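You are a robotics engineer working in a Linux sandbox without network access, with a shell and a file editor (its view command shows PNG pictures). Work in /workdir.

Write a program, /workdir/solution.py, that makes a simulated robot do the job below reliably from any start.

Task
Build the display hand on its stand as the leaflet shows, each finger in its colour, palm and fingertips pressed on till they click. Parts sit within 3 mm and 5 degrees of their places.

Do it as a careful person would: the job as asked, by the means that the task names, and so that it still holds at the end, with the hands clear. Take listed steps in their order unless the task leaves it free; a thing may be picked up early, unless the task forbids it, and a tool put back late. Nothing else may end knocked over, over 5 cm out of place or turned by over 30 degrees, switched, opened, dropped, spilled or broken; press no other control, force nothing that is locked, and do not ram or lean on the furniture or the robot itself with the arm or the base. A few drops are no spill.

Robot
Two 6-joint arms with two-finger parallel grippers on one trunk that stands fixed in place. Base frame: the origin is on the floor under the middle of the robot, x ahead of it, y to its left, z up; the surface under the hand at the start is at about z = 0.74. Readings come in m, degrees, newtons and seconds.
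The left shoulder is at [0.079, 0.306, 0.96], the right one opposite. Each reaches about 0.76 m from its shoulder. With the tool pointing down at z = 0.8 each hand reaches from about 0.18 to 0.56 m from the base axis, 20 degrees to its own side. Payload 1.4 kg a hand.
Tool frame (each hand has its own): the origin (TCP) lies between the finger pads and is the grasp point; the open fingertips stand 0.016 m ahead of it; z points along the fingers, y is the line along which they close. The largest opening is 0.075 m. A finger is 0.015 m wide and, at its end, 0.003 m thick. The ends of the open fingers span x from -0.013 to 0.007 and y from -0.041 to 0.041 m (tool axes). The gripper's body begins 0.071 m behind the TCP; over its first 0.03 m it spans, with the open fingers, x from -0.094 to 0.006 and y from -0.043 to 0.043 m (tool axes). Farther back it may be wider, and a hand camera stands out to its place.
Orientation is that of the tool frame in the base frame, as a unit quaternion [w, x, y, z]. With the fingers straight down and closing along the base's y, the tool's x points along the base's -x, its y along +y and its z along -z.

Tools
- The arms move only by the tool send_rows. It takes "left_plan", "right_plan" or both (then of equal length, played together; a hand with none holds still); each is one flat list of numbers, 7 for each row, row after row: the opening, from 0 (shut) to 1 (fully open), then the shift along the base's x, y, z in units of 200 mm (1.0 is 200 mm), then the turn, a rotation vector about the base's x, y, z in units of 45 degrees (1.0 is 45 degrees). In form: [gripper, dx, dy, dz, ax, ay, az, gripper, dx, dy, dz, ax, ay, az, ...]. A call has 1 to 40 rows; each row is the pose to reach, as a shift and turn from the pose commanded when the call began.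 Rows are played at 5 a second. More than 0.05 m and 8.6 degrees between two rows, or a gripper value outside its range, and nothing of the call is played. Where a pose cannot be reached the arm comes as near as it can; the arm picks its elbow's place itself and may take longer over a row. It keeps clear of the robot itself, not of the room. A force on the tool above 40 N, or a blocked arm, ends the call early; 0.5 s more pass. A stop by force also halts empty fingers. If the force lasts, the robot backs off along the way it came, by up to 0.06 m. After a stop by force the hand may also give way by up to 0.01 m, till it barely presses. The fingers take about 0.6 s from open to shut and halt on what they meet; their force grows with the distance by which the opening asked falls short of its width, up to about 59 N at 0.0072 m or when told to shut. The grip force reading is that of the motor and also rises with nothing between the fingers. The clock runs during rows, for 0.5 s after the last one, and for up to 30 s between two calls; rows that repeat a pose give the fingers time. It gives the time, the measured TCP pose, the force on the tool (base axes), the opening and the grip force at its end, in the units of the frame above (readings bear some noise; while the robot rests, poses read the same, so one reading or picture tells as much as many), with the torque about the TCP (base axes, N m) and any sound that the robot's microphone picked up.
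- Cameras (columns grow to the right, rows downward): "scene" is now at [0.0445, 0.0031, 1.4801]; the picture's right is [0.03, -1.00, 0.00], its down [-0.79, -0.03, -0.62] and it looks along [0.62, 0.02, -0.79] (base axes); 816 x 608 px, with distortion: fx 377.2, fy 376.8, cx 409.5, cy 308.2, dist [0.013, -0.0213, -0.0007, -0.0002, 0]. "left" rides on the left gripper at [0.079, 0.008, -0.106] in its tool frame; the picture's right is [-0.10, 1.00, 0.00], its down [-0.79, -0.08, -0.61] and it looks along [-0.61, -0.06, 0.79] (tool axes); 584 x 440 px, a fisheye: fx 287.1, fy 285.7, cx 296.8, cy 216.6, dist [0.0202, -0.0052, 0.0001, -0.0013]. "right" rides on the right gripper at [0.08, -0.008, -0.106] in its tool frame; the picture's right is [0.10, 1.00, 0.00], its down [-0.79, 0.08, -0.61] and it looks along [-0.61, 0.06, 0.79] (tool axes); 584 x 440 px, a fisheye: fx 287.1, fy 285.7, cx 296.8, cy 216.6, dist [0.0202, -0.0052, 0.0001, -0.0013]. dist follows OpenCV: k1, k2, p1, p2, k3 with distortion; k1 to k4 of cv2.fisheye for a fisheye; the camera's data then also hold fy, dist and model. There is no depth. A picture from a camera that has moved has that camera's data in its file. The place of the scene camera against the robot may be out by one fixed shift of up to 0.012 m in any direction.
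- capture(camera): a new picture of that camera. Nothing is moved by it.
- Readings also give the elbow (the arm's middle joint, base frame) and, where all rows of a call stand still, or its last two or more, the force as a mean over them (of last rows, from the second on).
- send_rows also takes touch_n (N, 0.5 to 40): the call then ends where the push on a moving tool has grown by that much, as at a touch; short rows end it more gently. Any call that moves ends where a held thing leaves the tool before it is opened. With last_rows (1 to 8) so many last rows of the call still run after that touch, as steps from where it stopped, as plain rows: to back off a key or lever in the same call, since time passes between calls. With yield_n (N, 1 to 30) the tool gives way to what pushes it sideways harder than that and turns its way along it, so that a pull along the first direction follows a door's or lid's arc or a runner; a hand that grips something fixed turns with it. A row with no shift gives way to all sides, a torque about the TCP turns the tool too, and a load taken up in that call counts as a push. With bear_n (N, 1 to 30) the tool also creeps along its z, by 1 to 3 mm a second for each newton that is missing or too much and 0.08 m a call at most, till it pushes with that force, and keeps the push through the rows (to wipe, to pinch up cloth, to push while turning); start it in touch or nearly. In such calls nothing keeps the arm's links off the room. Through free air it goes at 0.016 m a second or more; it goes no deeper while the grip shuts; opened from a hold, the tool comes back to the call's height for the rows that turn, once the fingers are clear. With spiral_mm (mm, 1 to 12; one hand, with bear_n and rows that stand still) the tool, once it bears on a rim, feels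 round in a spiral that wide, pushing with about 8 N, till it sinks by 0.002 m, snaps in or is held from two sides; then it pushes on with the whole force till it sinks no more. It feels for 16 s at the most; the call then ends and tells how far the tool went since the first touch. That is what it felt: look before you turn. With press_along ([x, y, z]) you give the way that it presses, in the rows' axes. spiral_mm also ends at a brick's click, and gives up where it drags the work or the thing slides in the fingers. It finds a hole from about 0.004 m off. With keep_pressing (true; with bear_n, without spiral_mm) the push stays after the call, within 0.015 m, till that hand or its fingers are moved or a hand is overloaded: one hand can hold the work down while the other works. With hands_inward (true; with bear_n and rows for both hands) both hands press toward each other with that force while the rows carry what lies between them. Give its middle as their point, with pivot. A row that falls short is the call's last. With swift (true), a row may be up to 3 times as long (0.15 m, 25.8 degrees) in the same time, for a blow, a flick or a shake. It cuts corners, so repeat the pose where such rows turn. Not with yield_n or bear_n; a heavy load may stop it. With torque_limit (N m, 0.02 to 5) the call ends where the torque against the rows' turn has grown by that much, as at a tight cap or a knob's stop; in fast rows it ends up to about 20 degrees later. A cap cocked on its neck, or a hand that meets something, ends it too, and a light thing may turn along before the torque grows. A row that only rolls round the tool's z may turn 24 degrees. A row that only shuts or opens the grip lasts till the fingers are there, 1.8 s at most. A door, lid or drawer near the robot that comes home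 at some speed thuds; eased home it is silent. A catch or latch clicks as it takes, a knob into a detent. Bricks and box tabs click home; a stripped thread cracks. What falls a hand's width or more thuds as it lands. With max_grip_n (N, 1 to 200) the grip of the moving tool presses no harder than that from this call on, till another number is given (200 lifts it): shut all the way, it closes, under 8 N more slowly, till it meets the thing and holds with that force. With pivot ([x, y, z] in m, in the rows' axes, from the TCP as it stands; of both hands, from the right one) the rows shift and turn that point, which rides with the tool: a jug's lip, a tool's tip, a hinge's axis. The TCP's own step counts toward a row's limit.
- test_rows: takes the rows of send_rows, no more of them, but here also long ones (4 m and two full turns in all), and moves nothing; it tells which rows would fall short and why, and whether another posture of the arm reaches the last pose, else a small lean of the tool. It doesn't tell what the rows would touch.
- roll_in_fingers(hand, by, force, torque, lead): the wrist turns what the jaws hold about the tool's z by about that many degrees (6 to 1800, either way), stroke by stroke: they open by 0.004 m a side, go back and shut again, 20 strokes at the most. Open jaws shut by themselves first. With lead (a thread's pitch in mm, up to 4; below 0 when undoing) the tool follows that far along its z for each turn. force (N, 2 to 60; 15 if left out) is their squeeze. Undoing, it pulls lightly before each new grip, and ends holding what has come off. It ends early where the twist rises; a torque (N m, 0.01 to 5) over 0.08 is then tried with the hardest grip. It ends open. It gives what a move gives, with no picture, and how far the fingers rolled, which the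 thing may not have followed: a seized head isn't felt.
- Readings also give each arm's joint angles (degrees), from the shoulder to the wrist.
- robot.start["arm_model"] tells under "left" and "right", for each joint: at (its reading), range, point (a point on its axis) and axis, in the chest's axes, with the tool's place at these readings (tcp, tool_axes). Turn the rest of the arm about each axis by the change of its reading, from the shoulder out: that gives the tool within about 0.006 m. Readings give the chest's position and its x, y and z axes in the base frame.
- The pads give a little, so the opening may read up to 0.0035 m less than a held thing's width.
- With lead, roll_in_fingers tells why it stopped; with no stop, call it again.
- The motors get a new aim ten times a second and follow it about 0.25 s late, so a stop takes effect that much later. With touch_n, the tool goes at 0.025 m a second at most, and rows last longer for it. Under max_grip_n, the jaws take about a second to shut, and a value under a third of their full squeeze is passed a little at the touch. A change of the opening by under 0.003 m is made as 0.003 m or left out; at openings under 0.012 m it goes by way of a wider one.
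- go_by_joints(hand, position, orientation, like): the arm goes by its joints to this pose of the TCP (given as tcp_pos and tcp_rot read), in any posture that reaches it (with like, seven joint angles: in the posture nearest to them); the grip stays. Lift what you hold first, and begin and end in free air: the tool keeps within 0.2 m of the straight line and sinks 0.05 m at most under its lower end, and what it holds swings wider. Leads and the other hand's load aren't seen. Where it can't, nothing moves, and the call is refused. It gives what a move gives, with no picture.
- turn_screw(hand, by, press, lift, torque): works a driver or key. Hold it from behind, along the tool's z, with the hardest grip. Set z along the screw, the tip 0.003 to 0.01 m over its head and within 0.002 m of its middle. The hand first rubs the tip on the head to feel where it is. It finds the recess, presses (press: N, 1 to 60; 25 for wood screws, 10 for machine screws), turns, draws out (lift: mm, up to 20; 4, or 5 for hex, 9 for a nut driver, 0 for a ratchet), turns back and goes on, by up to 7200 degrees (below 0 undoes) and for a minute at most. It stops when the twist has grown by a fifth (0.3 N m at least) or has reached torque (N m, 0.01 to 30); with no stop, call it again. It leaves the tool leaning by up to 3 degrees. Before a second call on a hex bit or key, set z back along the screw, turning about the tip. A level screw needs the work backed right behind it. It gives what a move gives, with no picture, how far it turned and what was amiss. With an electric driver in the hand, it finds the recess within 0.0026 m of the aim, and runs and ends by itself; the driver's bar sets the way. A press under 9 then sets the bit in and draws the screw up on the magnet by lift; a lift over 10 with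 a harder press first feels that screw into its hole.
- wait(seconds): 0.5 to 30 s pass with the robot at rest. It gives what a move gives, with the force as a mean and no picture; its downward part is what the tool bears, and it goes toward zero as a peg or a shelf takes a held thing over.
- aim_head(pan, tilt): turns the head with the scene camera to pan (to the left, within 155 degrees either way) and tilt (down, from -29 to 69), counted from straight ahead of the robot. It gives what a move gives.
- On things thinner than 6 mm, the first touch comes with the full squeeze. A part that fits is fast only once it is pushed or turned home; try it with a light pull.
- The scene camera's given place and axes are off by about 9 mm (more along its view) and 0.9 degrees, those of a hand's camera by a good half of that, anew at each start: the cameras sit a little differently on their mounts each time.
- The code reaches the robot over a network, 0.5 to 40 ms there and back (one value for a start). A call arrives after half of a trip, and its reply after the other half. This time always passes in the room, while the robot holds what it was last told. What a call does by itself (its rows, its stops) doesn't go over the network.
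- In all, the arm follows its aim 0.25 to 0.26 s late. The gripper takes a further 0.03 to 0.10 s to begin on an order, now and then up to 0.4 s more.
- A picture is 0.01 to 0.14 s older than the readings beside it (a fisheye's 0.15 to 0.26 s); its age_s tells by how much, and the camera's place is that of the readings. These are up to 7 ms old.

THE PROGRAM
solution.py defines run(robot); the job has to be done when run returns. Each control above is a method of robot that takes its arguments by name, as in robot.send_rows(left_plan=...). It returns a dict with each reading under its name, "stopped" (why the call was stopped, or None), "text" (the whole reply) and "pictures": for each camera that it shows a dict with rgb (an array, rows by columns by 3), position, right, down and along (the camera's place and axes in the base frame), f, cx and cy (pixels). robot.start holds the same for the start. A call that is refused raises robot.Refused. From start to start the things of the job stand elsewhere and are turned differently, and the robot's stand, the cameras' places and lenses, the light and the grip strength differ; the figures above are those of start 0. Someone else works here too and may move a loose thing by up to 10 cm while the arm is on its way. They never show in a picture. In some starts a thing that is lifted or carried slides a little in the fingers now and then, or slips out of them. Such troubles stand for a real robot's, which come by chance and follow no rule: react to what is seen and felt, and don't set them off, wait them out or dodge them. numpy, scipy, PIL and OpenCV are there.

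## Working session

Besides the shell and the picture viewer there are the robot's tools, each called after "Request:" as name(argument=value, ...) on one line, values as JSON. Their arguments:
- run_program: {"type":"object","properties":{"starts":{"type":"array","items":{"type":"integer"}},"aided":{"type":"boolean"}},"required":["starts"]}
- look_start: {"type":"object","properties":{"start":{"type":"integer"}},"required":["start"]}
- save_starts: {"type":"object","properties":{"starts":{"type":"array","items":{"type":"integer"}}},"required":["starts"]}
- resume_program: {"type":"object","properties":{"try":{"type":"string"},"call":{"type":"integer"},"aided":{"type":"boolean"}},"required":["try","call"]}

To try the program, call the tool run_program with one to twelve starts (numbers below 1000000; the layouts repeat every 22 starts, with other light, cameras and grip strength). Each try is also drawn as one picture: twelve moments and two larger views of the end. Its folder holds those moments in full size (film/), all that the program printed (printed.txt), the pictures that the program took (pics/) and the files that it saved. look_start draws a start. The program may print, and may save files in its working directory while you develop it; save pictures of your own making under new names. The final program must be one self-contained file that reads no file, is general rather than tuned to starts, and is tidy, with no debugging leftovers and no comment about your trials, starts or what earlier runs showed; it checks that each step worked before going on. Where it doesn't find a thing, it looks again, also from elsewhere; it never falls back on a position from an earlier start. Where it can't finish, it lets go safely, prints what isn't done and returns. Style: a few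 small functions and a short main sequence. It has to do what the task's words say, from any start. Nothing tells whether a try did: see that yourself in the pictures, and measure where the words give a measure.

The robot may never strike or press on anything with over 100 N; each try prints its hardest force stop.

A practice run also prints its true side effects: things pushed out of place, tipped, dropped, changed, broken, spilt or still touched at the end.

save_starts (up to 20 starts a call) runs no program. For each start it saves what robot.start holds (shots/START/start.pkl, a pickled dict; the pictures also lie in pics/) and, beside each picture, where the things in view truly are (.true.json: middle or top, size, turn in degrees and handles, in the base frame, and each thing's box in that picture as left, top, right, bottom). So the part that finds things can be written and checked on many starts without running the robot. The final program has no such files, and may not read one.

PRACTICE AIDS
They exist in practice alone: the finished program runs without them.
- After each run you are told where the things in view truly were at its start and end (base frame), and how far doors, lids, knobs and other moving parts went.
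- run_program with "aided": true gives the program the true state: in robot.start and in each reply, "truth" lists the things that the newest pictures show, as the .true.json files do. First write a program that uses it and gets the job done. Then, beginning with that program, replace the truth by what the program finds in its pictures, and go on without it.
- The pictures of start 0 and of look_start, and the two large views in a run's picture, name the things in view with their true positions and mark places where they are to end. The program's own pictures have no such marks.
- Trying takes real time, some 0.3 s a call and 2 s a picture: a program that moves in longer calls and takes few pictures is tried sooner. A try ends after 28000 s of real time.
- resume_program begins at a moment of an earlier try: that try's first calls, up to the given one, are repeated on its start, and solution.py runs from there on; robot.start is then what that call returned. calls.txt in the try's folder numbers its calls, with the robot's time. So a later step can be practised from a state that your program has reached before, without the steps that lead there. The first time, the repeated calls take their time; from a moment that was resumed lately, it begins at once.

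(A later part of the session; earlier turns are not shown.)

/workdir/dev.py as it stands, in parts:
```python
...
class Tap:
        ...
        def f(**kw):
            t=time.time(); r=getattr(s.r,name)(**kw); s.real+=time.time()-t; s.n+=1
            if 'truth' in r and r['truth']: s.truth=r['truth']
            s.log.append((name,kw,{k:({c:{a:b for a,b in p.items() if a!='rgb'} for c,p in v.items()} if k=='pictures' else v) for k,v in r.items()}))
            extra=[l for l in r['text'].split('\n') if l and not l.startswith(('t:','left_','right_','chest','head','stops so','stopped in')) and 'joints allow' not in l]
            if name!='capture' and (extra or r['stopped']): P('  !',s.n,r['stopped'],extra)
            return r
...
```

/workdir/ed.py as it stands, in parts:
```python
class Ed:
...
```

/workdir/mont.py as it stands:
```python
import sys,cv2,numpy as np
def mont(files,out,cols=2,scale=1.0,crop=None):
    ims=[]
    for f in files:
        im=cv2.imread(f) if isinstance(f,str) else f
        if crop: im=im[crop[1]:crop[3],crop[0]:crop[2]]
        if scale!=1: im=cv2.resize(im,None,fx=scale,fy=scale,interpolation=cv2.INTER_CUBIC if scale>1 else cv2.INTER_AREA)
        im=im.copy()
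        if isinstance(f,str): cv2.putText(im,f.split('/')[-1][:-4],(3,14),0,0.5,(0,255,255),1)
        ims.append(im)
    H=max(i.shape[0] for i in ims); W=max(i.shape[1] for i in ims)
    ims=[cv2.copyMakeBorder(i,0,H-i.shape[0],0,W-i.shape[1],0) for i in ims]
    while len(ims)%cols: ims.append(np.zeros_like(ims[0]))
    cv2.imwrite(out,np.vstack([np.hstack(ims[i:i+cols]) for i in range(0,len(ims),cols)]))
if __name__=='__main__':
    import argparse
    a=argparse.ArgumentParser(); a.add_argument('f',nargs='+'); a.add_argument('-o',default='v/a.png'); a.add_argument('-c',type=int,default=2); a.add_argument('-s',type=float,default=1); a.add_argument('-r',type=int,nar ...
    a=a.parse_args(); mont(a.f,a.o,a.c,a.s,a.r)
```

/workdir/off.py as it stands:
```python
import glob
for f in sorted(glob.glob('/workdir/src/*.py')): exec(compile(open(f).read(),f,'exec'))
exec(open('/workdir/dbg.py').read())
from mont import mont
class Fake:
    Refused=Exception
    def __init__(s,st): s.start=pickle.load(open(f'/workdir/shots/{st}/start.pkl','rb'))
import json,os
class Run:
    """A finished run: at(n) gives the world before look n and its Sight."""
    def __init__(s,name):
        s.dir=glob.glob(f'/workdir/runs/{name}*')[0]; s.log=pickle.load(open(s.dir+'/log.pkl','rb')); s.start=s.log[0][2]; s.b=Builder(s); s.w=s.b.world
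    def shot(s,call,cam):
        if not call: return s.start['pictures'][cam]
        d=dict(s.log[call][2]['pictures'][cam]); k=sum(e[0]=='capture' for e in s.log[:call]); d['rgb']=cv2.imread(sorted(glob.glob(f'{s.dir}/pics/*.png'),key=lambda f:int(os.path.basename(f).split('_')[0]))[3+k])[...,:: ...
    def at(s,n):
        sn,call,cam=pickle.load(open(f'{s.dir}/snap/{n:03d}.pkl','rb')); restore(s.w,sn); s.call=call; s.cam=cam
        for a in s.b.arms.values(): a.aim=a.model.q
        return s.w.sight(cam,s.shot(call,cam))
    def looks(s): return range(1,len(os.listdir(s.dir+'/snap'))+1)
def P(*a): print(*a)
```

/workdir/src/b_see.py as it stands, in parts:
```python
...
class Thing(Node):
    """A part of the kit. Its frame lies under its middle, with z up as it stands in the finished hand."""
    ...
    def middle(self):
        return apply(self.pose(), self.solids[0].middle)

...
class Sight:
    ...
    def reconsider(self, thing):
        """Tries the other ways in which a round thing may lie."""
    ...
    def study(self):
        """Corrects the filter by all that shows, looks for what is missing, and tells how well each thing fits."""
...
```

```bash
cd /workdir && cat src/c_move.py src/d_plan.py
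```

```text
# ---------------------------------------------------------------- clearance

def stacked_planes(solids):
    most = max(len(solid.planes) for solid in solids)
    return np.array([np.resize(solid.planes, (most, 4)) for solid in solids], np.float32)


TOOL_PLANES = stacked_planes(FINGER_SOLIDS[1] + GRIPPER_SOLIDS)
BODY_CORNERS = np.vstack([solid.corners for solid in GRIPPER_SOLIDS])
FINGER_CORNERS = np.vstack([solid.corners for solid in FINGER_SOLIDS[1] + FINGER_SOLIDS[-1]])
HAND_CAMERA = MM * np.array([79, 0, -106])
TOOL_OUTLINE = np.vstack([HAND_CAMERA, MM * np.array([(-44, 0, -166)] + [(x, side * y, z) for side in (1, -1) for x, y, z in
                                                                         ((-90, 40, -85), (0, 40, -85), (0, 20, 5))])])
BEAM_MIDDLE, BEAM_HALF = np.array([0, 0, 0.843]), np.array([0.187, 0.47, 0.04])


def clearance(T, width, cloud, margin=0.0):
    """How near a tool at T comes to a cloud of points, up to 30 mm; all but the fingers count margin nearer."""
    local = (cloud - T[:3, 3]) @ T[:3, :3]
    local[:, 1] = abs(local[:, 1])
    local = local[(local[:, 1] < 0.09) & (abs(local[:, 0]) < 0.13) & (local[:, 2] < 0.046)].astype(np.float32)
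    if not len(local):
        return 0.03
    planes, fingers = TOOL_PLANES.copy(), len(FINGER_PIECES)
    planes[:fingers, :, 3] -= planes[:fingers, :, 1] * width / 2
    planes[fingers:, :, 3] -= margin
    return min((planes[..., :3] @ local.T + planes[..., 3:]).max(1).min(), 0.03)


def height_over_table(T, margin=0.0):
    return min((FINGER_CORNERS @ T[2, :3]).min(), (BODY_CORNERS @ T[2, :3]).min() - margin) + T[2, 3] - TABLE


def link_clearance(points, axes, cloud):
    """How near the forearm, the wrist and the motor that stands out from it come to the table or a cloud of points."""
    middles = np.vstack([np.linspace(points[2], points[3], 5)[2:], points[4], points[4] - 0.068 * axes[4]])
    lowest = middles[:, 2].min()
    high = cloud[cloud[:, 2] > lowest - 0.08]
    return np.linalg.norm(high[:, None] - middles, axis=2).min(initial=min(0.08, lowest - TABLE)) - 0.05


def body_clearance(hand, q):
    """How near an arm comes to the room that the robot keeps round its beam, its post and the upper arm."""
    T, joints, _ = forward(hand, q)
    points = np.vstack([np.linspace(joints[2], joints[3], 3), apply(T, TOOL_OUTLINE)])
    outside = abs(points - BEAM_MIDDLE) - BEAM_HALF
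    beam = np.linalg.norm(outside.clip(0), axis=1) + outside.max(1).clip(None, 0)
    upper_arm = np.linalg.norm(points[3:, None] - np.linspace(joints[1], joints[2], 9), axis=2)
    return min(beam[:3].min() - 0.04, beam[3:].min(), np.linalg.norm(points[:, :2], axis=1).min() - 0.1, upper_arm.min() - 0.07)


def raised(T, height):
    return frame(height * UP) @ T


# ---------------------------------------------------------------- moving

GRIP_POINT = np.array([0, 0, 12 * MM])
LAG = np.radians([0.17, 0.39, 0.35, 0.26, 0.27, 0.27])
COMPLIANCE = ArmModel.FLEX + 1 / np.array([80, 80, 80, 11, 11, 11])
LIFTS = np.radians([(0, -a, b, -c, 0, 0) for a, b, c in
                    ((0, 0, 0), (10, 0, 0), (20, 0, 0), (20, 20, 0), (20, 0, 20), (35, 10, 0), (35, 35, 0), (50, 30, 10))])


def pushing(hand, q, force, point=GRIP_POINT):
    """The joint aims with which an arm held at q exerts a force at a point of its tool."""
    T, points, axes = forward(hand, q)
    return q + COMPLIANCE * (np.cross(axes, apply(T, point) - points) @ force)


class Stuck(Exception):
    """The job can't go on."""


class Slipped(Exception):
    """A held thing has left the fingers."""


class Arm:
    """Moves one arm through joint angles, allowing for its joints' friction and give."""

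    def __init__(self, robot, world, hand):
        self.robot, self.world, self.hand, self.model = robot, world, hand, world.arms[hand]
        self.aim, self.opening, self.load, self.span, self.clicked = self.model.q, OPEN, None, 0, False
        self.parking, self.aim_doubt = np.radians([75 * SIDE[hand], -5, 100, 65, 0, 0]), 0.3

    def read(self, name):
        return self.world.reading[f"{self.hand}_{name}"]

    def pose(self):
        return self.model.pose()

    def reach(self, T, spare=3 * DEG):
        """The posture for a true tool pose, flex aside; None if it lies too near the arm's limits."""
        q = self.model.readings_for(T, exact=False)
        return q if q is not None and (q > LOWEST + spare).all() and (q < HIGHEST - spare).all() and q[2] > 25 * DEG else None

    def bearing(self, q):
        """How far the joints' aims have to lie beyond q to bear the load."""
        return pushing(self.hand, q, self.load.weight * UP) - q if self.load else np.zeros(6)

    def send(self, path, rest=1, step=0.03):
        """Plays a path of joint aims as rows; true if nothing stood in the way."""
        aims = [self.aim]
        for q in path:
            aims += list(np.linspace(aims[-1], q, self.steps(aims[-1], q, step) + 1)[1:])
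        aims += aims[-1:] * rest * (6 if aims[-1][2] < 55 * DEG else 1)  # a stretched arm is slow to settle
        for first in range(0, len(aims) - 1, 24):
            start, *poses = (forward(self.hand, q)[0] for q in aims[first:first + 25])
            rows = [(self.opening / OPEN, *(T - start)[:3, 3] / 0.2, *rotvec(T @ inverse(start)) / (45 * DEG)) for T in poses]
            reply = self.robot.send_rows(**{self.hand + "_plan": np.ravel(rows).tolist()})
            self.world.take(reply)
            self.clicked |= "snap" in reply["text"] or "click" in reply["text"]
            halted = reply["stopped"] or "short" in reply["text"] or "out of reach" in reply["text"]
            self.aim = aims[first + len(rows)]
            if halted:  # the robot now aims at where it stood under load, before it sprang back
                gap = max((aim - self.model.q for aim in aims[first + 1:first + 25]), key=np.linalg.norm)
                self.aim, self.aim_doubt = self.model.q + 0.09 * gap * ("blocked" in reply["text"]), 0.8
            if self.load and self.read("width") < self.span / 2:
                self.load = None
                raise Slipped
            if halted or "leant" in reply["text"]:
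                return False
        return True

    def follow(self, path, step, free=False):
        """Goes along joint readings and ends at rest on the last; in free air, that shows where the robot truly aims."""
        lead, aims = self.aim - self.model.q, []
        for before, q in zip([self.model.q] + path, path):
            lead = np.where(abs(q - before) > 0.05 * DEG, self.bearing(q) + LAG * np.sign(q - before), lead)
            aims.append(q + lead)
        if not self.send(aims, 1, step):
            return False
        self.model.came_from(before)
        if free:
            seen = self.model.q + lead
            far = np.linalg.norm((forward(self.hand, seen)[0] - forward(self.hand, self.aim)[0])[:3, 3]) > 10 * MM
            share = max(self.aim_doubt, 0.7 * far, 0.12)
            self.aim, self.aim_doubt = self.aim + share * (seen - self.aim), share / (1 + share)
        return True

    def steps(self, a, b, step):
        poses = [forward(self.hand, q)[0] for q in np.linspace(a, b, 5)]
        shares = [max(np.linalg.norm((B - A)[:3, 3]) / step, np.linalg.norm(rotvec(B @ inverse(A))) / (7 * DEG))
                  for A, B in zip(poses, poses[1:])]
        return max(1, int(np.ceil(4 * max(shares))))

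    def line(self, T, step=0.015):
        """Goes straight to a true tool pose, slowing toward the end; true if it gets there."""
        start = self.pose()
        shift, spin = (T - start)[:3, 3], rotvec(T @ inverse(start))
        shares = np.sin(np.linspace(0, np.pi / 2, int(np.linalg.norm(shift) / step) + 2)[1:])
        path = [self.model.readings_for(frame(start[:3, 3] + s * shift, turn(*s * spin) @ start[:3, :3])) for s in shares]
        path = [np.clip(q, LOWEST, HIGHEST) for q in itertools.takewhile(lambda q: q is not None, path)]
        return bool(path) and self.follow(path, 1.5 * step) and np.linalg.norm((T - self.pose())[:3, 3]) < 15 * MM

    def levers(self, point):
        """How a point of the tool moves and turns with each joint."""
        T, points, axes = forward(self.hand, self.model.q + self.model.slack(self.model.torque, self.model.sides))
        R = self.model.footing()[:3, :3]
        return np.cross(axes, apply(T, point) - points) @ R.T, axes @ R.T

    def shift(self, change):
        """Turns some joints a little while friction holds the others."""
        q, sign = self.model.q + self.bearing(self.model.q), np.sign(change)
        gap = self.aim - q
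        return self.send([q + np.where(sign, change + sign * np.maximum(LAG, sign * gap), 0.6 * gap)])

    def nudge(self, point, T, within, dipping=False):
        """Brings a point of the tool to where it lies at pose T, by the fewest and finest joints; gives its distance at each try.

        With dipping it only has to be where the shoulder alone would lower it to there.
        """
        distances, coarseness = [], np.full(6, 0.13 * DEG)
        while True:
            levers, axes = self.levers(point)
            flatten = np.eye(3) - np.outer(levers[1], UP) / levers[1, 2] * dipping
            miss = np.r_[flatten @ apply(T - self.pose(), point), 0, 0.02 * rotvec(T @ inverse(self.pose()))]
            distances.append(np.linalg.norm(miss[:3]))
            if distances[-1] < within or len(distances) > 5:
                return distances
            effects, offers = np.vstack([flatten @ levers.T, 0.2 * levers[:, 2], 0.02 * axes.T]), []
            for joints in (list(c) for n in (1, 2, 3) for c in itertools.combinations(range(6), n)):
                A, change = np.vstack([effects[:, joints], 0.01 * np.eye(len(joints))]), np.zeros(6)
                change[joints], residual = np.linalg.lstsq(A, np.pad(miss, (0, len(joints))), rcond=None)[:2]
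                offers.append((residual.sum() + np.square(A * coarseness[joints]).sum(), change))
            q, change = self.model.q, min(offers, key=lambda offer: offer[0])[1]
            if not self.shift(change):
                return distances + [np.inf]
            coarseness = np.maximum(coarseness, abs(self.model.q - q - change) * (change != 0))

    def dip(self, point, depth):
        """Lowers a point of the tool by the shoulder alone, which hardly lets it stray."""
        return self.shift(-depth / self.levers(point)[0][1, 2] * (np.arange(6) == 1))

    def wiggle(self, point):
        """Leans lightly on a point of the load and urges it to all sides in turn, so that a chamfer can draw it in."""
        forces = [(1.2 * np.cos(a), 1.2 * np.sin(a), -2.5) for a in np.arange(0, 720, 60) * DEG]
        self.send([pushing(self.hand, self.model.q, force, point) for force in [-2.5 * UP] * 2 + forces + [-2.5 * UP, -2 * UP]])

    def push(self, T, force):
        """Gives one short push straight down from a true tool pose; true if a click was heard."""
        self.clicked, q = False, self.model.readings_for(T)
        if q is not None:
            self.send([pushing(self.hand, q, -f * UP) for f in (0.9 * force, force, 0.97 * force, 1.5)], 0, 0.025)
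        return self.clicked

    def regrip(self):
        """Lets go for a moment, which takes the strain off a part that is wedged on its pin."""
        self.send([self.model.q])
        T = self.pose()
        self.grip(self.span + 5 * MM)
        self.nudge(GRIP_POINT, T, 2.5 * MM)
        self.grip(0)

    def grip(self, opening):
        self.opening = float(np.clip(opening, 0, OPEN))
        self.send([self.aim])

    def pick(self, thing, point, width):
        """Shuts the fingers on a point of a thing, which is the load from then on if the width is right."""
        self.grip(0)
        self.span = self.read("width")
        thing.lost = not 0.6 * width < self.span < width + 4 * MM
        if not thing.lost:
            held = inverse(self.pose()) @ thing.pose()
            spot, axis = apply(held, point), held[:3, 2]
            squaring = turn(*np.cross(axis, axis * (1, 0, 1)) * (abs(axis[1]) < 0.3))
            thing.put(self.model, frame(spot * (1, 0, 1), squaring) @ frame(-spot) @ held, [1, 0.3, 1, 1, 2, 1], spot * (1, 0, 1))
            self.load = thing

    def release(self, play):
        self.load = None
        self.grip(self.span + play)

    def rise(self, height):
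        self.line(raised(self.pose(), height))

    def room(self, q, cloud):
        """The clearance of the arm and its load at some joint readings."""
        T, points, axes = forward(self.hand, q + self.model.slack(gravity_torque(self.hand, q), 0))
        T, points = self.model.footing() @ T, apply(self.model.footing(), points)
        room = min(clearance(T, max(self.opening, self.read("width")), cloud), height_over_table(T),
                   link_clearance(points, axes, cloud), body_clearance(self.hand, q))
        if self.load:
            held = T @ self.load.local()
            near = apply(inverse(held), cloud)
            near = near[np.linalg.norm(near, axis=1) < self.load.height + 0.1]
            room = min([room, apply(held, self.load.skin)[:, 2].min() - TABLE]
                       + [solid.distances(near).max(1).min(initial=1) for solid in self.load.solids[:2]])
        return room

    def route(self, goal):
        """The shortest of some ways to a posture that keep well clear of everything, else the one that lacks least room."""
        def lacks(q):
            wanted = min([0.02] + [room + MM * abs(q - end).max() / DEG for end, room in ends])
            return (max(wanted - self.room(q, cloud), 0) / (4 * MM)) ** 2

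        start, cloud = self.model.q, self.world.cloud(self.load)
        ends = [(q, max(self.room(q, cloud) - 1 * MM, 0)) for q in (start, goal)]
        least, best = np.inf, None
        for out, back in sorted(itertools.product(LIFTS, LIFTS), key=lambda pair: abs(np.array(pair)).sum()):
            path = [start] + [np.clip(q, LOWEST + 2 * DEG, HIGHEST - 2 * DEG) for q in (start + out, goal + back)] + [goal]
            postures = (q for a, b in zip(path, path[1:]) for q in np.linspace(a, b, int(abs(b - a).max() / (2 * DEG)) + 1)[1:])
            for lack in itertools.accumulate(map(lacks, postures), initial=0):
                if lack > least - 1:
                    break
            else:
                least, best = lack, path
        return [q for a, q in zip(best, best[1:]) if abs(q - a).max() > 1e-6] or [goal]

    def travel(self, goal):
        """Goes through free air to a posture as reach gives it."""
        goal = goal + self.model.slack(0, 0) - self.model.slack(gravity_torque(self.hand, goal), 0)
        for _ in range(3):
            if self.follow(self.route(goal), 0.03 if self.load else 0.045, free=True) or abs(self.model.q - goal).max() < 8 * DEG:
                return
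        raise Stuck(f"the {self.hand} arm's way is blocked")

    def park(self):
        if abs(self.model.q - self.parking).max() > 3 * DEG:
            self.travel(self.parking)


# ---------------------------------------------------------------- planning

HOVER, DRAG, DRAG_HOVER = 45 * MM, 70 * MM, 25 * MM
SPINS = {spin: frame(R=turn(z=spin * DEG)) for spin in range(0, 360, 15)}
REGRIP_COST = 2.5


class Hold(NamedTuple):
    """A way to hold a thing: across an upright line at x (mm), the fingers leaning from it and, if it lies, askew."""
    x: float
    lean: int
    skew: int = 0

    def on(self, thing):
        """The tool's axes, the point between the pads and the width there, all in the thing's frame."""
        axes = turn(x=self.skew * DEG) @ tool_axes(0, self.lean * DEG)
        if not thing.round:
            top = next(foot + sum(lengths) + PIN_STUB for x, foot, lengths in DIGITS.values() if x == self.x)
            return axes, np.array([self.x, 0, top - 10]) * MM, 2 * PIN_RADIUS * MM
        height = 10 * MM if thing.colour in ("blue", "teal") else max(10 * MM, thing.height - 8 * MM)
        corners = thing.solids[0].corners
        across = corners @ axes[:, 1]
        if not self.skew:
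            return axes, height * UP, np.ptp(across)
        contacts = np.array([corners[side * across > (side * across).max() - 0.3 * MM].mean(0) for side in (1, -1)])
        return axes, contacts.mean(0) + axes[:, 2] * np.ptp(contacts @ axes[:, 2]) / 2, np.ptp(across)


class Grip(NamedTuple):
    """A hold by one hand; a thing that isn't round is also held at a certain spin about the gripped line."""
    hand: str
    hold: Hold
    spin: int

    def likeness(self, other):
        alike = self.hand == other.hand and self.hold.skew == other.hold.skew
        return alike * max(1.5 - abs(self.hold.lean - other.hold.lean) / 30, 0)


class Place(NamedTuple):
    """A pose of a thing, reached straight down from rise above it; it may be let go up to spare too high.

    The fingers open by play there, may have to push down by push newtons, and lean by lean degrees at most.
    """
    T: np.ndarray
    rise: float = HOVER
    spare: float = 0
    play: float = 14 * MM
    push: float = 0
    lean: int = 180


class Way(NamedTuple):
    """How a grip works out at a place: the tool's pose there, the joints above it and the height at which to let go."""
    cost: float
    place: Place
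    tool: np.ndarray
    hover: np.ndarray
    height: float


class Move(NamedTuple):
    """The first leg of a thing's route, with the cost of the whole route."""
    cost: float
    thing: Thing
    grip: Grip
    take: Way
    put: Way


def holds(thing, askew=False):
    if not thing.round:
        return [Hold(x, lean) for x, _, _ in DIGITS.values() if abs(x) < 20 for lean in range(-90, 91, 10)]
    square = [Hold(0, lean) for lean in range(-90, 141 if thing.lies() else 91, 10)]
    skews = [skew for skew in range(0, 360, 30 if askew else 90) if skew % 180 and thing.lies()]
    return square + [Hold(0, lean, skew) for skew in skews for lean in range(90, 141, 10 if askew else 25)]


def posture_cost(q, tool):
    """Grows near the joints' ends and with a slanting tool."""
    margin = np.minimum(q - LOWEST, HIGHEST - q) / DEG
    cramped = np.square(np.clip(1 - margin / (15, 15, 40, 15, 20, 20), 0, 1)).sum()
    return cramped + 0.25 * (np.arccos(-tool[2, 2].clip(-1, 1)) ** 2 + 0.5 * q[4] ** 2 + 0.25 * q[5] ** 2)


def shaft(tool, width, place, cloud, skin):
    """The least height over a place that the tool gets down to in the clear, and its clearance on the way.

    Open, it has to pass the thing's own skin as well as the cloud; shut, nothing else may lie between the fingers.
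    """
    lowest, room = None, 1
    for height in np.linspace(place.rise, 0, int(place.rise / (8 * MM)) + 2):
        T = raised(tool, height)
        here = min(clearance(T, width + place.play, np.vstack([cloud, skin]), 3 * MM), clearance(T, width, cloud),
                   height_over_table(T, 2 * MM))
        if here < (3 if lowest is not None and lowest <= place.spare else 1) * MM and here < place.play / 2 - 0.6 * MM:
            break
        lowest, room = height, min(room, here)
    return lowest, room


def hidden(tool, cloud):
    """Whether points of a cloud lie in the hand camera's line of sight to the fingertips."""
    near = (cloud - apply(tool, GRIP_POINT)) @ tool[:3, :3]
    sight = unit(HAND_CAMERA - GRIP_POINT)
    return ((near @ sight > 10 * MM) & (np.linalg.norm(np.cross(near, sight), axis=1) < 5 * MM)).any()


def edge_on(thing, spin):
    """The cost of a spin at which the hand camera sees little of the palm's face."""
    return 0 if thing.round else 0.3 * np.cos(spin * DEG) ** 8


def tool_poses(thing, hold, place, tipped):
    """By spin, the tool's poses with level jaws. If tipped, a thing that is held far aslant stands on its rim."""
    axes, point, _ = hold.on(thing)
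    tilt = np.sign(hold.lean) * np.clip(abs(hold.lean) - (45 if hold.lean > 0 else 30), 0, 20) * DEG * tipped
    line = frame((hold.x * MM, 0, 0))
    held = inverse(line) @ frame(thing.radius * abs(np.sin(tilt)) * UP, turn(y=tilt)) @ frame(point, axes) @ frame(-GRIP_POINT)
    tools = {spin: place.T @ line @ S @ held for spin, S in SPINS.items() if not (hold.skew and spin)}
    return {spin: T for spin, T in tools.items() if abs(T[2, 1]) < 0.1 and height_over_table(raised(T, place.spare)) > 0}, abs(tilt)


def ways(arms, thing, choices, place, cloud, tipped=False):
    """The best way for each grip that serves at a place."""
    cloud = cloud[np.linalg.norm((cloud - place.T[:3, 3])[:, :2], axis=1) < 0.25]
    skin, found = apply(place.T, thing.skin), {}
    for hold in (hold for hold in choices if abs(hold.lean) <= place.lean):
        tools, tilt = tool_poses(thing, hold, place, tipped)
        for arm in arms:
            reached = [(spin, tool, arm.reach(tool), arm.reach(raised(tool, place.rise))) for spin, tool in tools.items()]
            reached = [(max(posture_cost(q, tool) for q in (low, high)) + edge_on(thing, spin), spin, tool, low, high)
                       for spin, tool, low, high in reached if low is not None and high is not None]
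            for cost, spin, tool, low, high in sorted(reached, key=lambda r: r[0]):
                grip = Grip(arm.hand, hold, None if thing.round else spin)
                if grip in found and found[grip].cost <= cost:
                    break
                body = min(body_clearance(arm.hand, q) for q in (high, low, pushing(arm.hand, low, -place.push * UP)))
                if body < 5 * MM:
                    continue
                height, room = shaft(tool, hold.on(thing)[2], place, cloud, skin)
                if height is not None and height <= place.spare and link_clearance(*forward(arm.hand, low)[1:], np.vstack([cloud, skin])) > 0:
                    cost += np.clip(1 - room / (0.4 * place.play + 1 * MM), 0, 1) + (max(0.035 - body, 0) / 0.018) ** 2
                    cost += 8 * height + tilt + 0.3 * bool(hold.skew) + hidden(raised(tool, place.rise - 13 * MM), cloud)
                    cost += bool(place.push) * max(38 - min(low[2], high[2]) / DEG, 0) / 4  # a straight elbow pushes poorly
                    if grip not in found or cost < found[grip].cost:
                        found[grip] = Way(cost, place, tool, high, height)
    return found


def cheapest(offers):
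    """Keeps the cheapest way for each grip."""
    return dict(sorted(offers, key=lambda offer: -offer[1].cost))


def plan(arms, thing, goals, stops, cloud, askew=False):
    """The first move of the cheapest route of a thing to one of its goals, by way of stops if need be; or None."""
    def best():
        moves = [Move(take[g].cost + put[g].cost + sum(map(g.likeness, thing.failures)), thing, g, take[g], put[g])
                 for g in take if g in put]
        return min(moves, key=lambda move: move.cost, default=None)

    take = ways(arms, thing, holds(thing, askew), Place(thing.pose()), cloud)
    choices = list(dict.fromkeys(holds(thing) + [grip.hold for grip in take]))
    put = cheapest(offer for goal in goals for offer in ways(arms, thing, choices, goal, cloud).items()) if take else {}
    if put and stops and not (best() and best().cost < REGRIP_COST):
        leave = [ways(arms, thing, choices, stop, cloud) for stop in stops]
        arrive = [ways(arms, thing, choices, stop, cloud, True) if thing.round and stop.T[2, 2] > 0.5 else w for stop, w in zip(stops, leave)]
        for _ in range(3):
            onward = [min((w[g].cost + put[g].cost for g in w if g in put), default=None) for w in leave]
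            put = cheapest(list(put.items()) + [(grip, way._replace(cost=way.cost + REGRIP_COST + rest))
                                                for w, rest in zip(arrive, onward) if rest is not None for grip, way in w.items()])
    return best()


def grips_at(arms, thing, T, cloud):
    return ways(arms, thing, holds(thing, askew=True), Place(T), cloud)


def drags(arms, thing, cloud):
    """The ways to draw a thing along with shut fingertips: first to where it can be gripped, then toward the table's middle."""
    top = np.r_[thing.middle()[:2], apply(thing.pose(), thing.skin)[:, 2].max() - 7 * MM]
    inward = heading((0.4, 0.5 * top[1]) - top[:2])
    pulls = [turn(z=inward + aside * DEG)[:, 0] for aside in (0, 20, -20, 40, -40, 65, -65, 90, -90)]
    useful = [pull for pull in pulls if grips_at(arms, thing, frame(0.7 * DRAG * pull) @ thing.pose(), cloud)]
    for some, beyond, hooking in itertools.product((useful, pulls[:5]), (1.2, 0.6, 0, -0.3, -0.6), (True, False)):
        for pull, lean, roll, arm in itertools.product(some, range(34, 65, 5), (0, 90, -90), arms):
            axes = tool_axes(heading(-pull if hooking else top - shoulder(arm.hand)), lean * DEG) @ turn(z=roll * DEG)
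            tool = frame(top - beyond * thing.radius * pull, axes) @ frame(-16 * MM * UP)
            stages = [raised(tool, DRAG_HOVER)] + [frame(share * DRAG * pull) @ tool for share in np.linspace(0, 1, 5)]
            postures = (arm.reach(T, 0) for T in stages)
            if height_over_table(tool, 2 * MM) > 0 and all(q is not None and body_clearance(arm.hand, q) > 8 * MM for q in postures):
                yield arm, stages


def first_drag(arms, thing, cloud):
    def clear(arm, T):
        return clearance(T, 2 * thing.radius, cloud, 3 * MM) > 3 * MM and link_clearance(*forward(arm.hand, arm.reach(T, 0))[1:], cloud) > 0

    return next(((arm, stages) for arm, stages in drags(arms, thing, cloud) if all(clear(arm, T) for T in stages)), None)
```

```bash
cd /workdir && cp src/b_see.py /tmp/b_see_before.py && cat > /tmp/p.py <<'E'
from ed import Ed
e=Ed('src/b_see.py')
e('''        fits, again = self.fits, []
        for thing in self.things:
            if thing in self.expected and thing.parent is None:
                if thing in found and thing.may_have_toppled and fits.get(thing, 0) < 0.75 and self.reconsider(thing):
                    again.append(thing)
                thing.lost = thing not in [*fits, *again]
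''','''        fits, again = self.fits, []
        for thing in self.things:
            if thing.parent is None and thing in map(Thing.bearer, self.expected):
                if thing in found and thing.may_have_toppled and fits.get(thing, 0) < 0.75 and self.reconsider(thing):
                    again.append(thing)
                thing.lost = thing not in map(Thing.bearer, [*fits, *again])
''')
E
PYTHONPATH=. python3 /tmp/p.py; ls -d runs/04[0-6]*/snap | head -40; cat > t93.py <<'E'
from off import *
import sys
for name in sys.argv[1:]:
    r=Run(name); ev=[]
    for n in r.looks():
        s=r.at(n); st=r.w.things['stand']; before=st.lost; m=st.middle()
        if not st.known: continue
        s.study()
        if st.lost!=before or np.linalg.norm(st.middle()-m)>.015: ev.append((n,r.cam[0],before,st.lost,int(1e3*np.linalg.norm(st.middle()-m))))
    print(name,n,ev,flush=True)
E
```

```text
runs/041_start66/snap
runs/041_start67/snap
runs/041_start68/snap
runs/041_start69/snap
runs/041_start70/snap
runs/041_start71/snap
runs/041_start72/snap
runs/041_start73/snap
runs/042_start72/snap
runs/042_start74/snap
runs/042_start75/snap
runs/042_start76/snap
runs/042_start77/snap
runs/042_start79/snap
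runs/042_start80/snap
runs/042_start81/snap
runs/043_start100/snap
runs/043_start102/snap
runs/043_start86/snap
runs/043_start87/snap
runs/043_start91/snap
runs/043_start93/snap
runs/043_start94/snap
runs/043_start98/snap
runs/045_start121/snap
```

```bash
cd /workdir && export OMP_NUM_THREADS=1; (python3 t93.py 043_start100 043_start102 043_start86 043_start87 042_start74 042_start75 > a.txt 2>&1 &  python3 t93.py 043_start91 043_start93 043_start94 043_start98 045_start121 042_start76 > b.txt 2>&1; wait); cat a.txt b.txt
```

```text
043_start100 159 []
043_start102 182 []
043_start86 163 []
043_start87 173 []
042_start74 166 []
042_start75 159 []
043_start91 169 [(145, 'l', False, True, 0)]
043_start93 171 []
043_start94 162 []
043_start98 140 []
045_start121 23 [(19, 'l', False, True, 0), (20, 'l', False, True, 0), (21, 'l', False, True, 0), (22, 'l', False, True, 0), (23, 'l', False, True, 0)]
042_start76 257 []
```

```bash
cd /workdir && export OMP_NUM_THREADS=1; grep -n -B6 -A6 "look 145 " runs/043_start91/out.txt | cut -c1-200; cat > t94.py <<'E'
from off import *
r=Run('043_start91'); s=r.at(145); f=s.study(); print([t.name for t in s.expected],{t.name:round(v,2) for t,v in f.items()})
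r=Run('045_start121'); s=r.at(19); f=s.study(); print([t.name for t in s.expected],{t.name:round(v,2) for t,v in f.items()})
E
python3 t94.py; python3 mont.py runs/043_start91/see/145.jpg runs/045_start121/see/019.jpg -c 2 -s 0.8 -o v/a.png
```

```text
314-MOVE fingertip 4 l60 seat 12 cost 0.7 2.5 h 0 from [0.35 0.34] call 443
315-  look 142 call 445 l 4 min 0.64 d 0.5 0.12
316-  look 143 call 447 l 3 min 0.65 d 0.2 0.07
317-   nudge [1.79 1.05] rot 0.6
318-  look 144 call 451 l 4 min 0.70 d 0.8 0.13 held 0.90 d[-0.26  0.05  0.26] [-0.21 -0.93  0.35]
319-  took width 0.016
320:  look 145 call 453 l 1 min 0.68 d 0.0 0.00 held 0.68 d[-0.63 -0.04  0.7 ] [ 0.04 -0.7  -0.07]
321-  look 146 call 455 l 2 min 0.75 d 0.6 0.13 held 0.75 d[-0.19 -0.    0.32] [-0.03  0.1   0.04]
322-  look 147 call 456 s 7 min 0.48 d 0.0 0.00 held 0.00 d[0.   0.   0.02] [ 0.  0. -0.]
323-   nudge [2.2  1.02 0.3 ] rot 1.7
324-  look 148 call 459 l 2 min 0.62 d 0.5 0.08 held 0.62 d[-0.24 -0.02  0.31] [ 0.02 -0.19 -0.03]
325-  look 149 call 460 s 7 min 0.49 d 0.0 0.00 held 0.00 d[ 0.   -0.    0.01] [ 0. -0. -0.]
326-   nudge [0.3] rot 1.8
['fingertip 1'] {'fingertip 4': np.float64(0.68)}
['fingertip 1', 'short yellow segment', 'cuff', 'stand'] {}
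```

View /workdir/v/a.png

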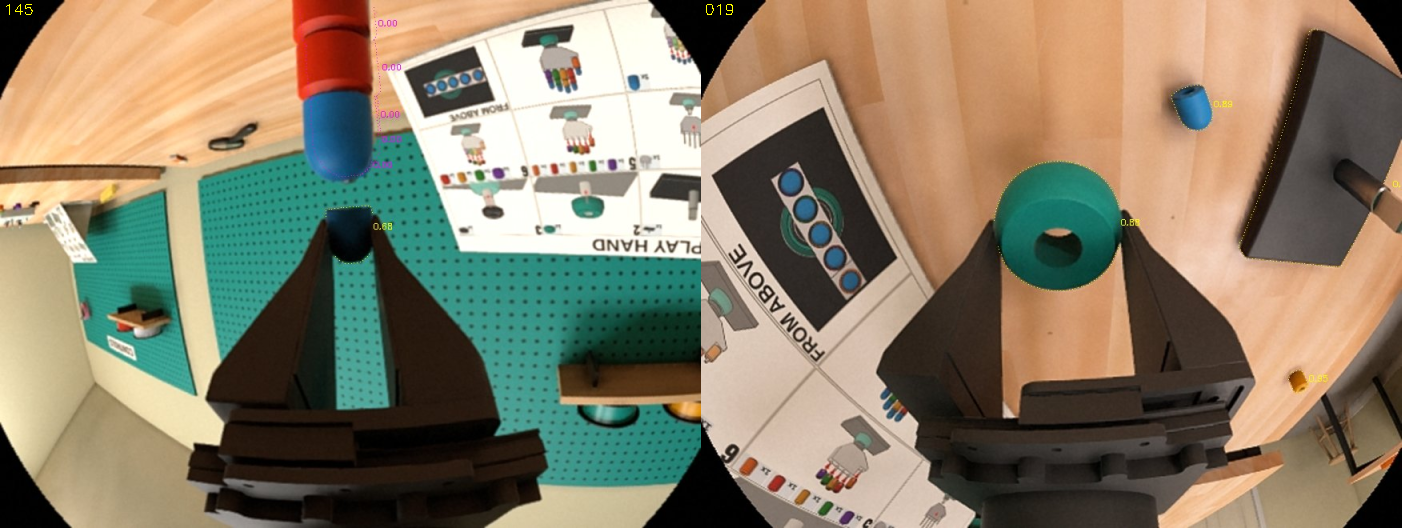

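```bash
cd /workdir && cat src/*.py > solution.py && python3 -m py_compile solution.py && cp solution.py final_v9.py && rm -rf src_v9 && cp -r src src_v9 && sed -n 1,60p solution.py && grep -n "open(\|pickle\|truth\|print(" solution.py; python3 -m pyflakes solution.py 2>/dev/null | head
```

```text
"""Builds the display hand on its stand: cuff, wrist ring, palm, long and short segments, fingertips.

One Kalman filter holds the poses of all parts together with the errors of both arms and their
cameras, and is fed with the parts' outlines in every picture. Grips are chosen by inverse
kinematics and a clearance model; a part that can't go straight to its place is set down in between.
"""
import itertools
from contextlib import suppress
from functools import partial
from typing import NamedTuple

import cv2
import numpy as np
from scipy.spatial import ConvexHull, cKDTree
from scipy.spatial.transform import Rotation

MM, DEG = 0.001, np.pi / 180
TABLE = 0.74
UP = np.array([0, 0, 1.0])
SIDE = {"left": 1, "right": -1}


# ---------------------------------------------------------------- geometry

def unit(v):
    return v / np.linalg.norm(v, axis=-1, keepdims=True)


def turn(x=0.0, y=0.0, z=0.0):
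    """The rotation matrix of a rotation vector."""
    return cv2.Rodrigues(np.array([x, y, z], float))[0]


def frame(p=(0, 0, 0), R=np.eye(3)):
    T = np.eye(4)
    T[:3, :3], T[:3, 3] = R, p
    return T


def inverse(T):
    return frame(-T[:3, :3].T @ T[:3, 3], T[:3, :3].T)


def apply(T, points):
    return np.asarray(points) @ T[:3, :3].T + T[:3, 3]


def rotvec(R):
    return Rotation.from_matrix(R[:3, :3]).as_rotvec()


def adjoint(T):
    A = np.zeros((6, 6))
    A[:3, :3] = A[3:, 3:] = T[:3, :3]
    A[:3, 3:] = np.cross(T[:3, 3], T[:3, :3].T).T
    return A


def heading(v):
    return np.arctan2(v[1], v[0])
1573:                print(f"The {thing.name} sticks on its pin and may not be home.")
1614:                print(f"The {part.name} went onto its pin but doesn't show in the pictures.")
1731:        print(f"Stopped: {trouble}. Not fitted: {', '.join(seat.part for seat in builder.empty(sum(steps, [])))}.")
```

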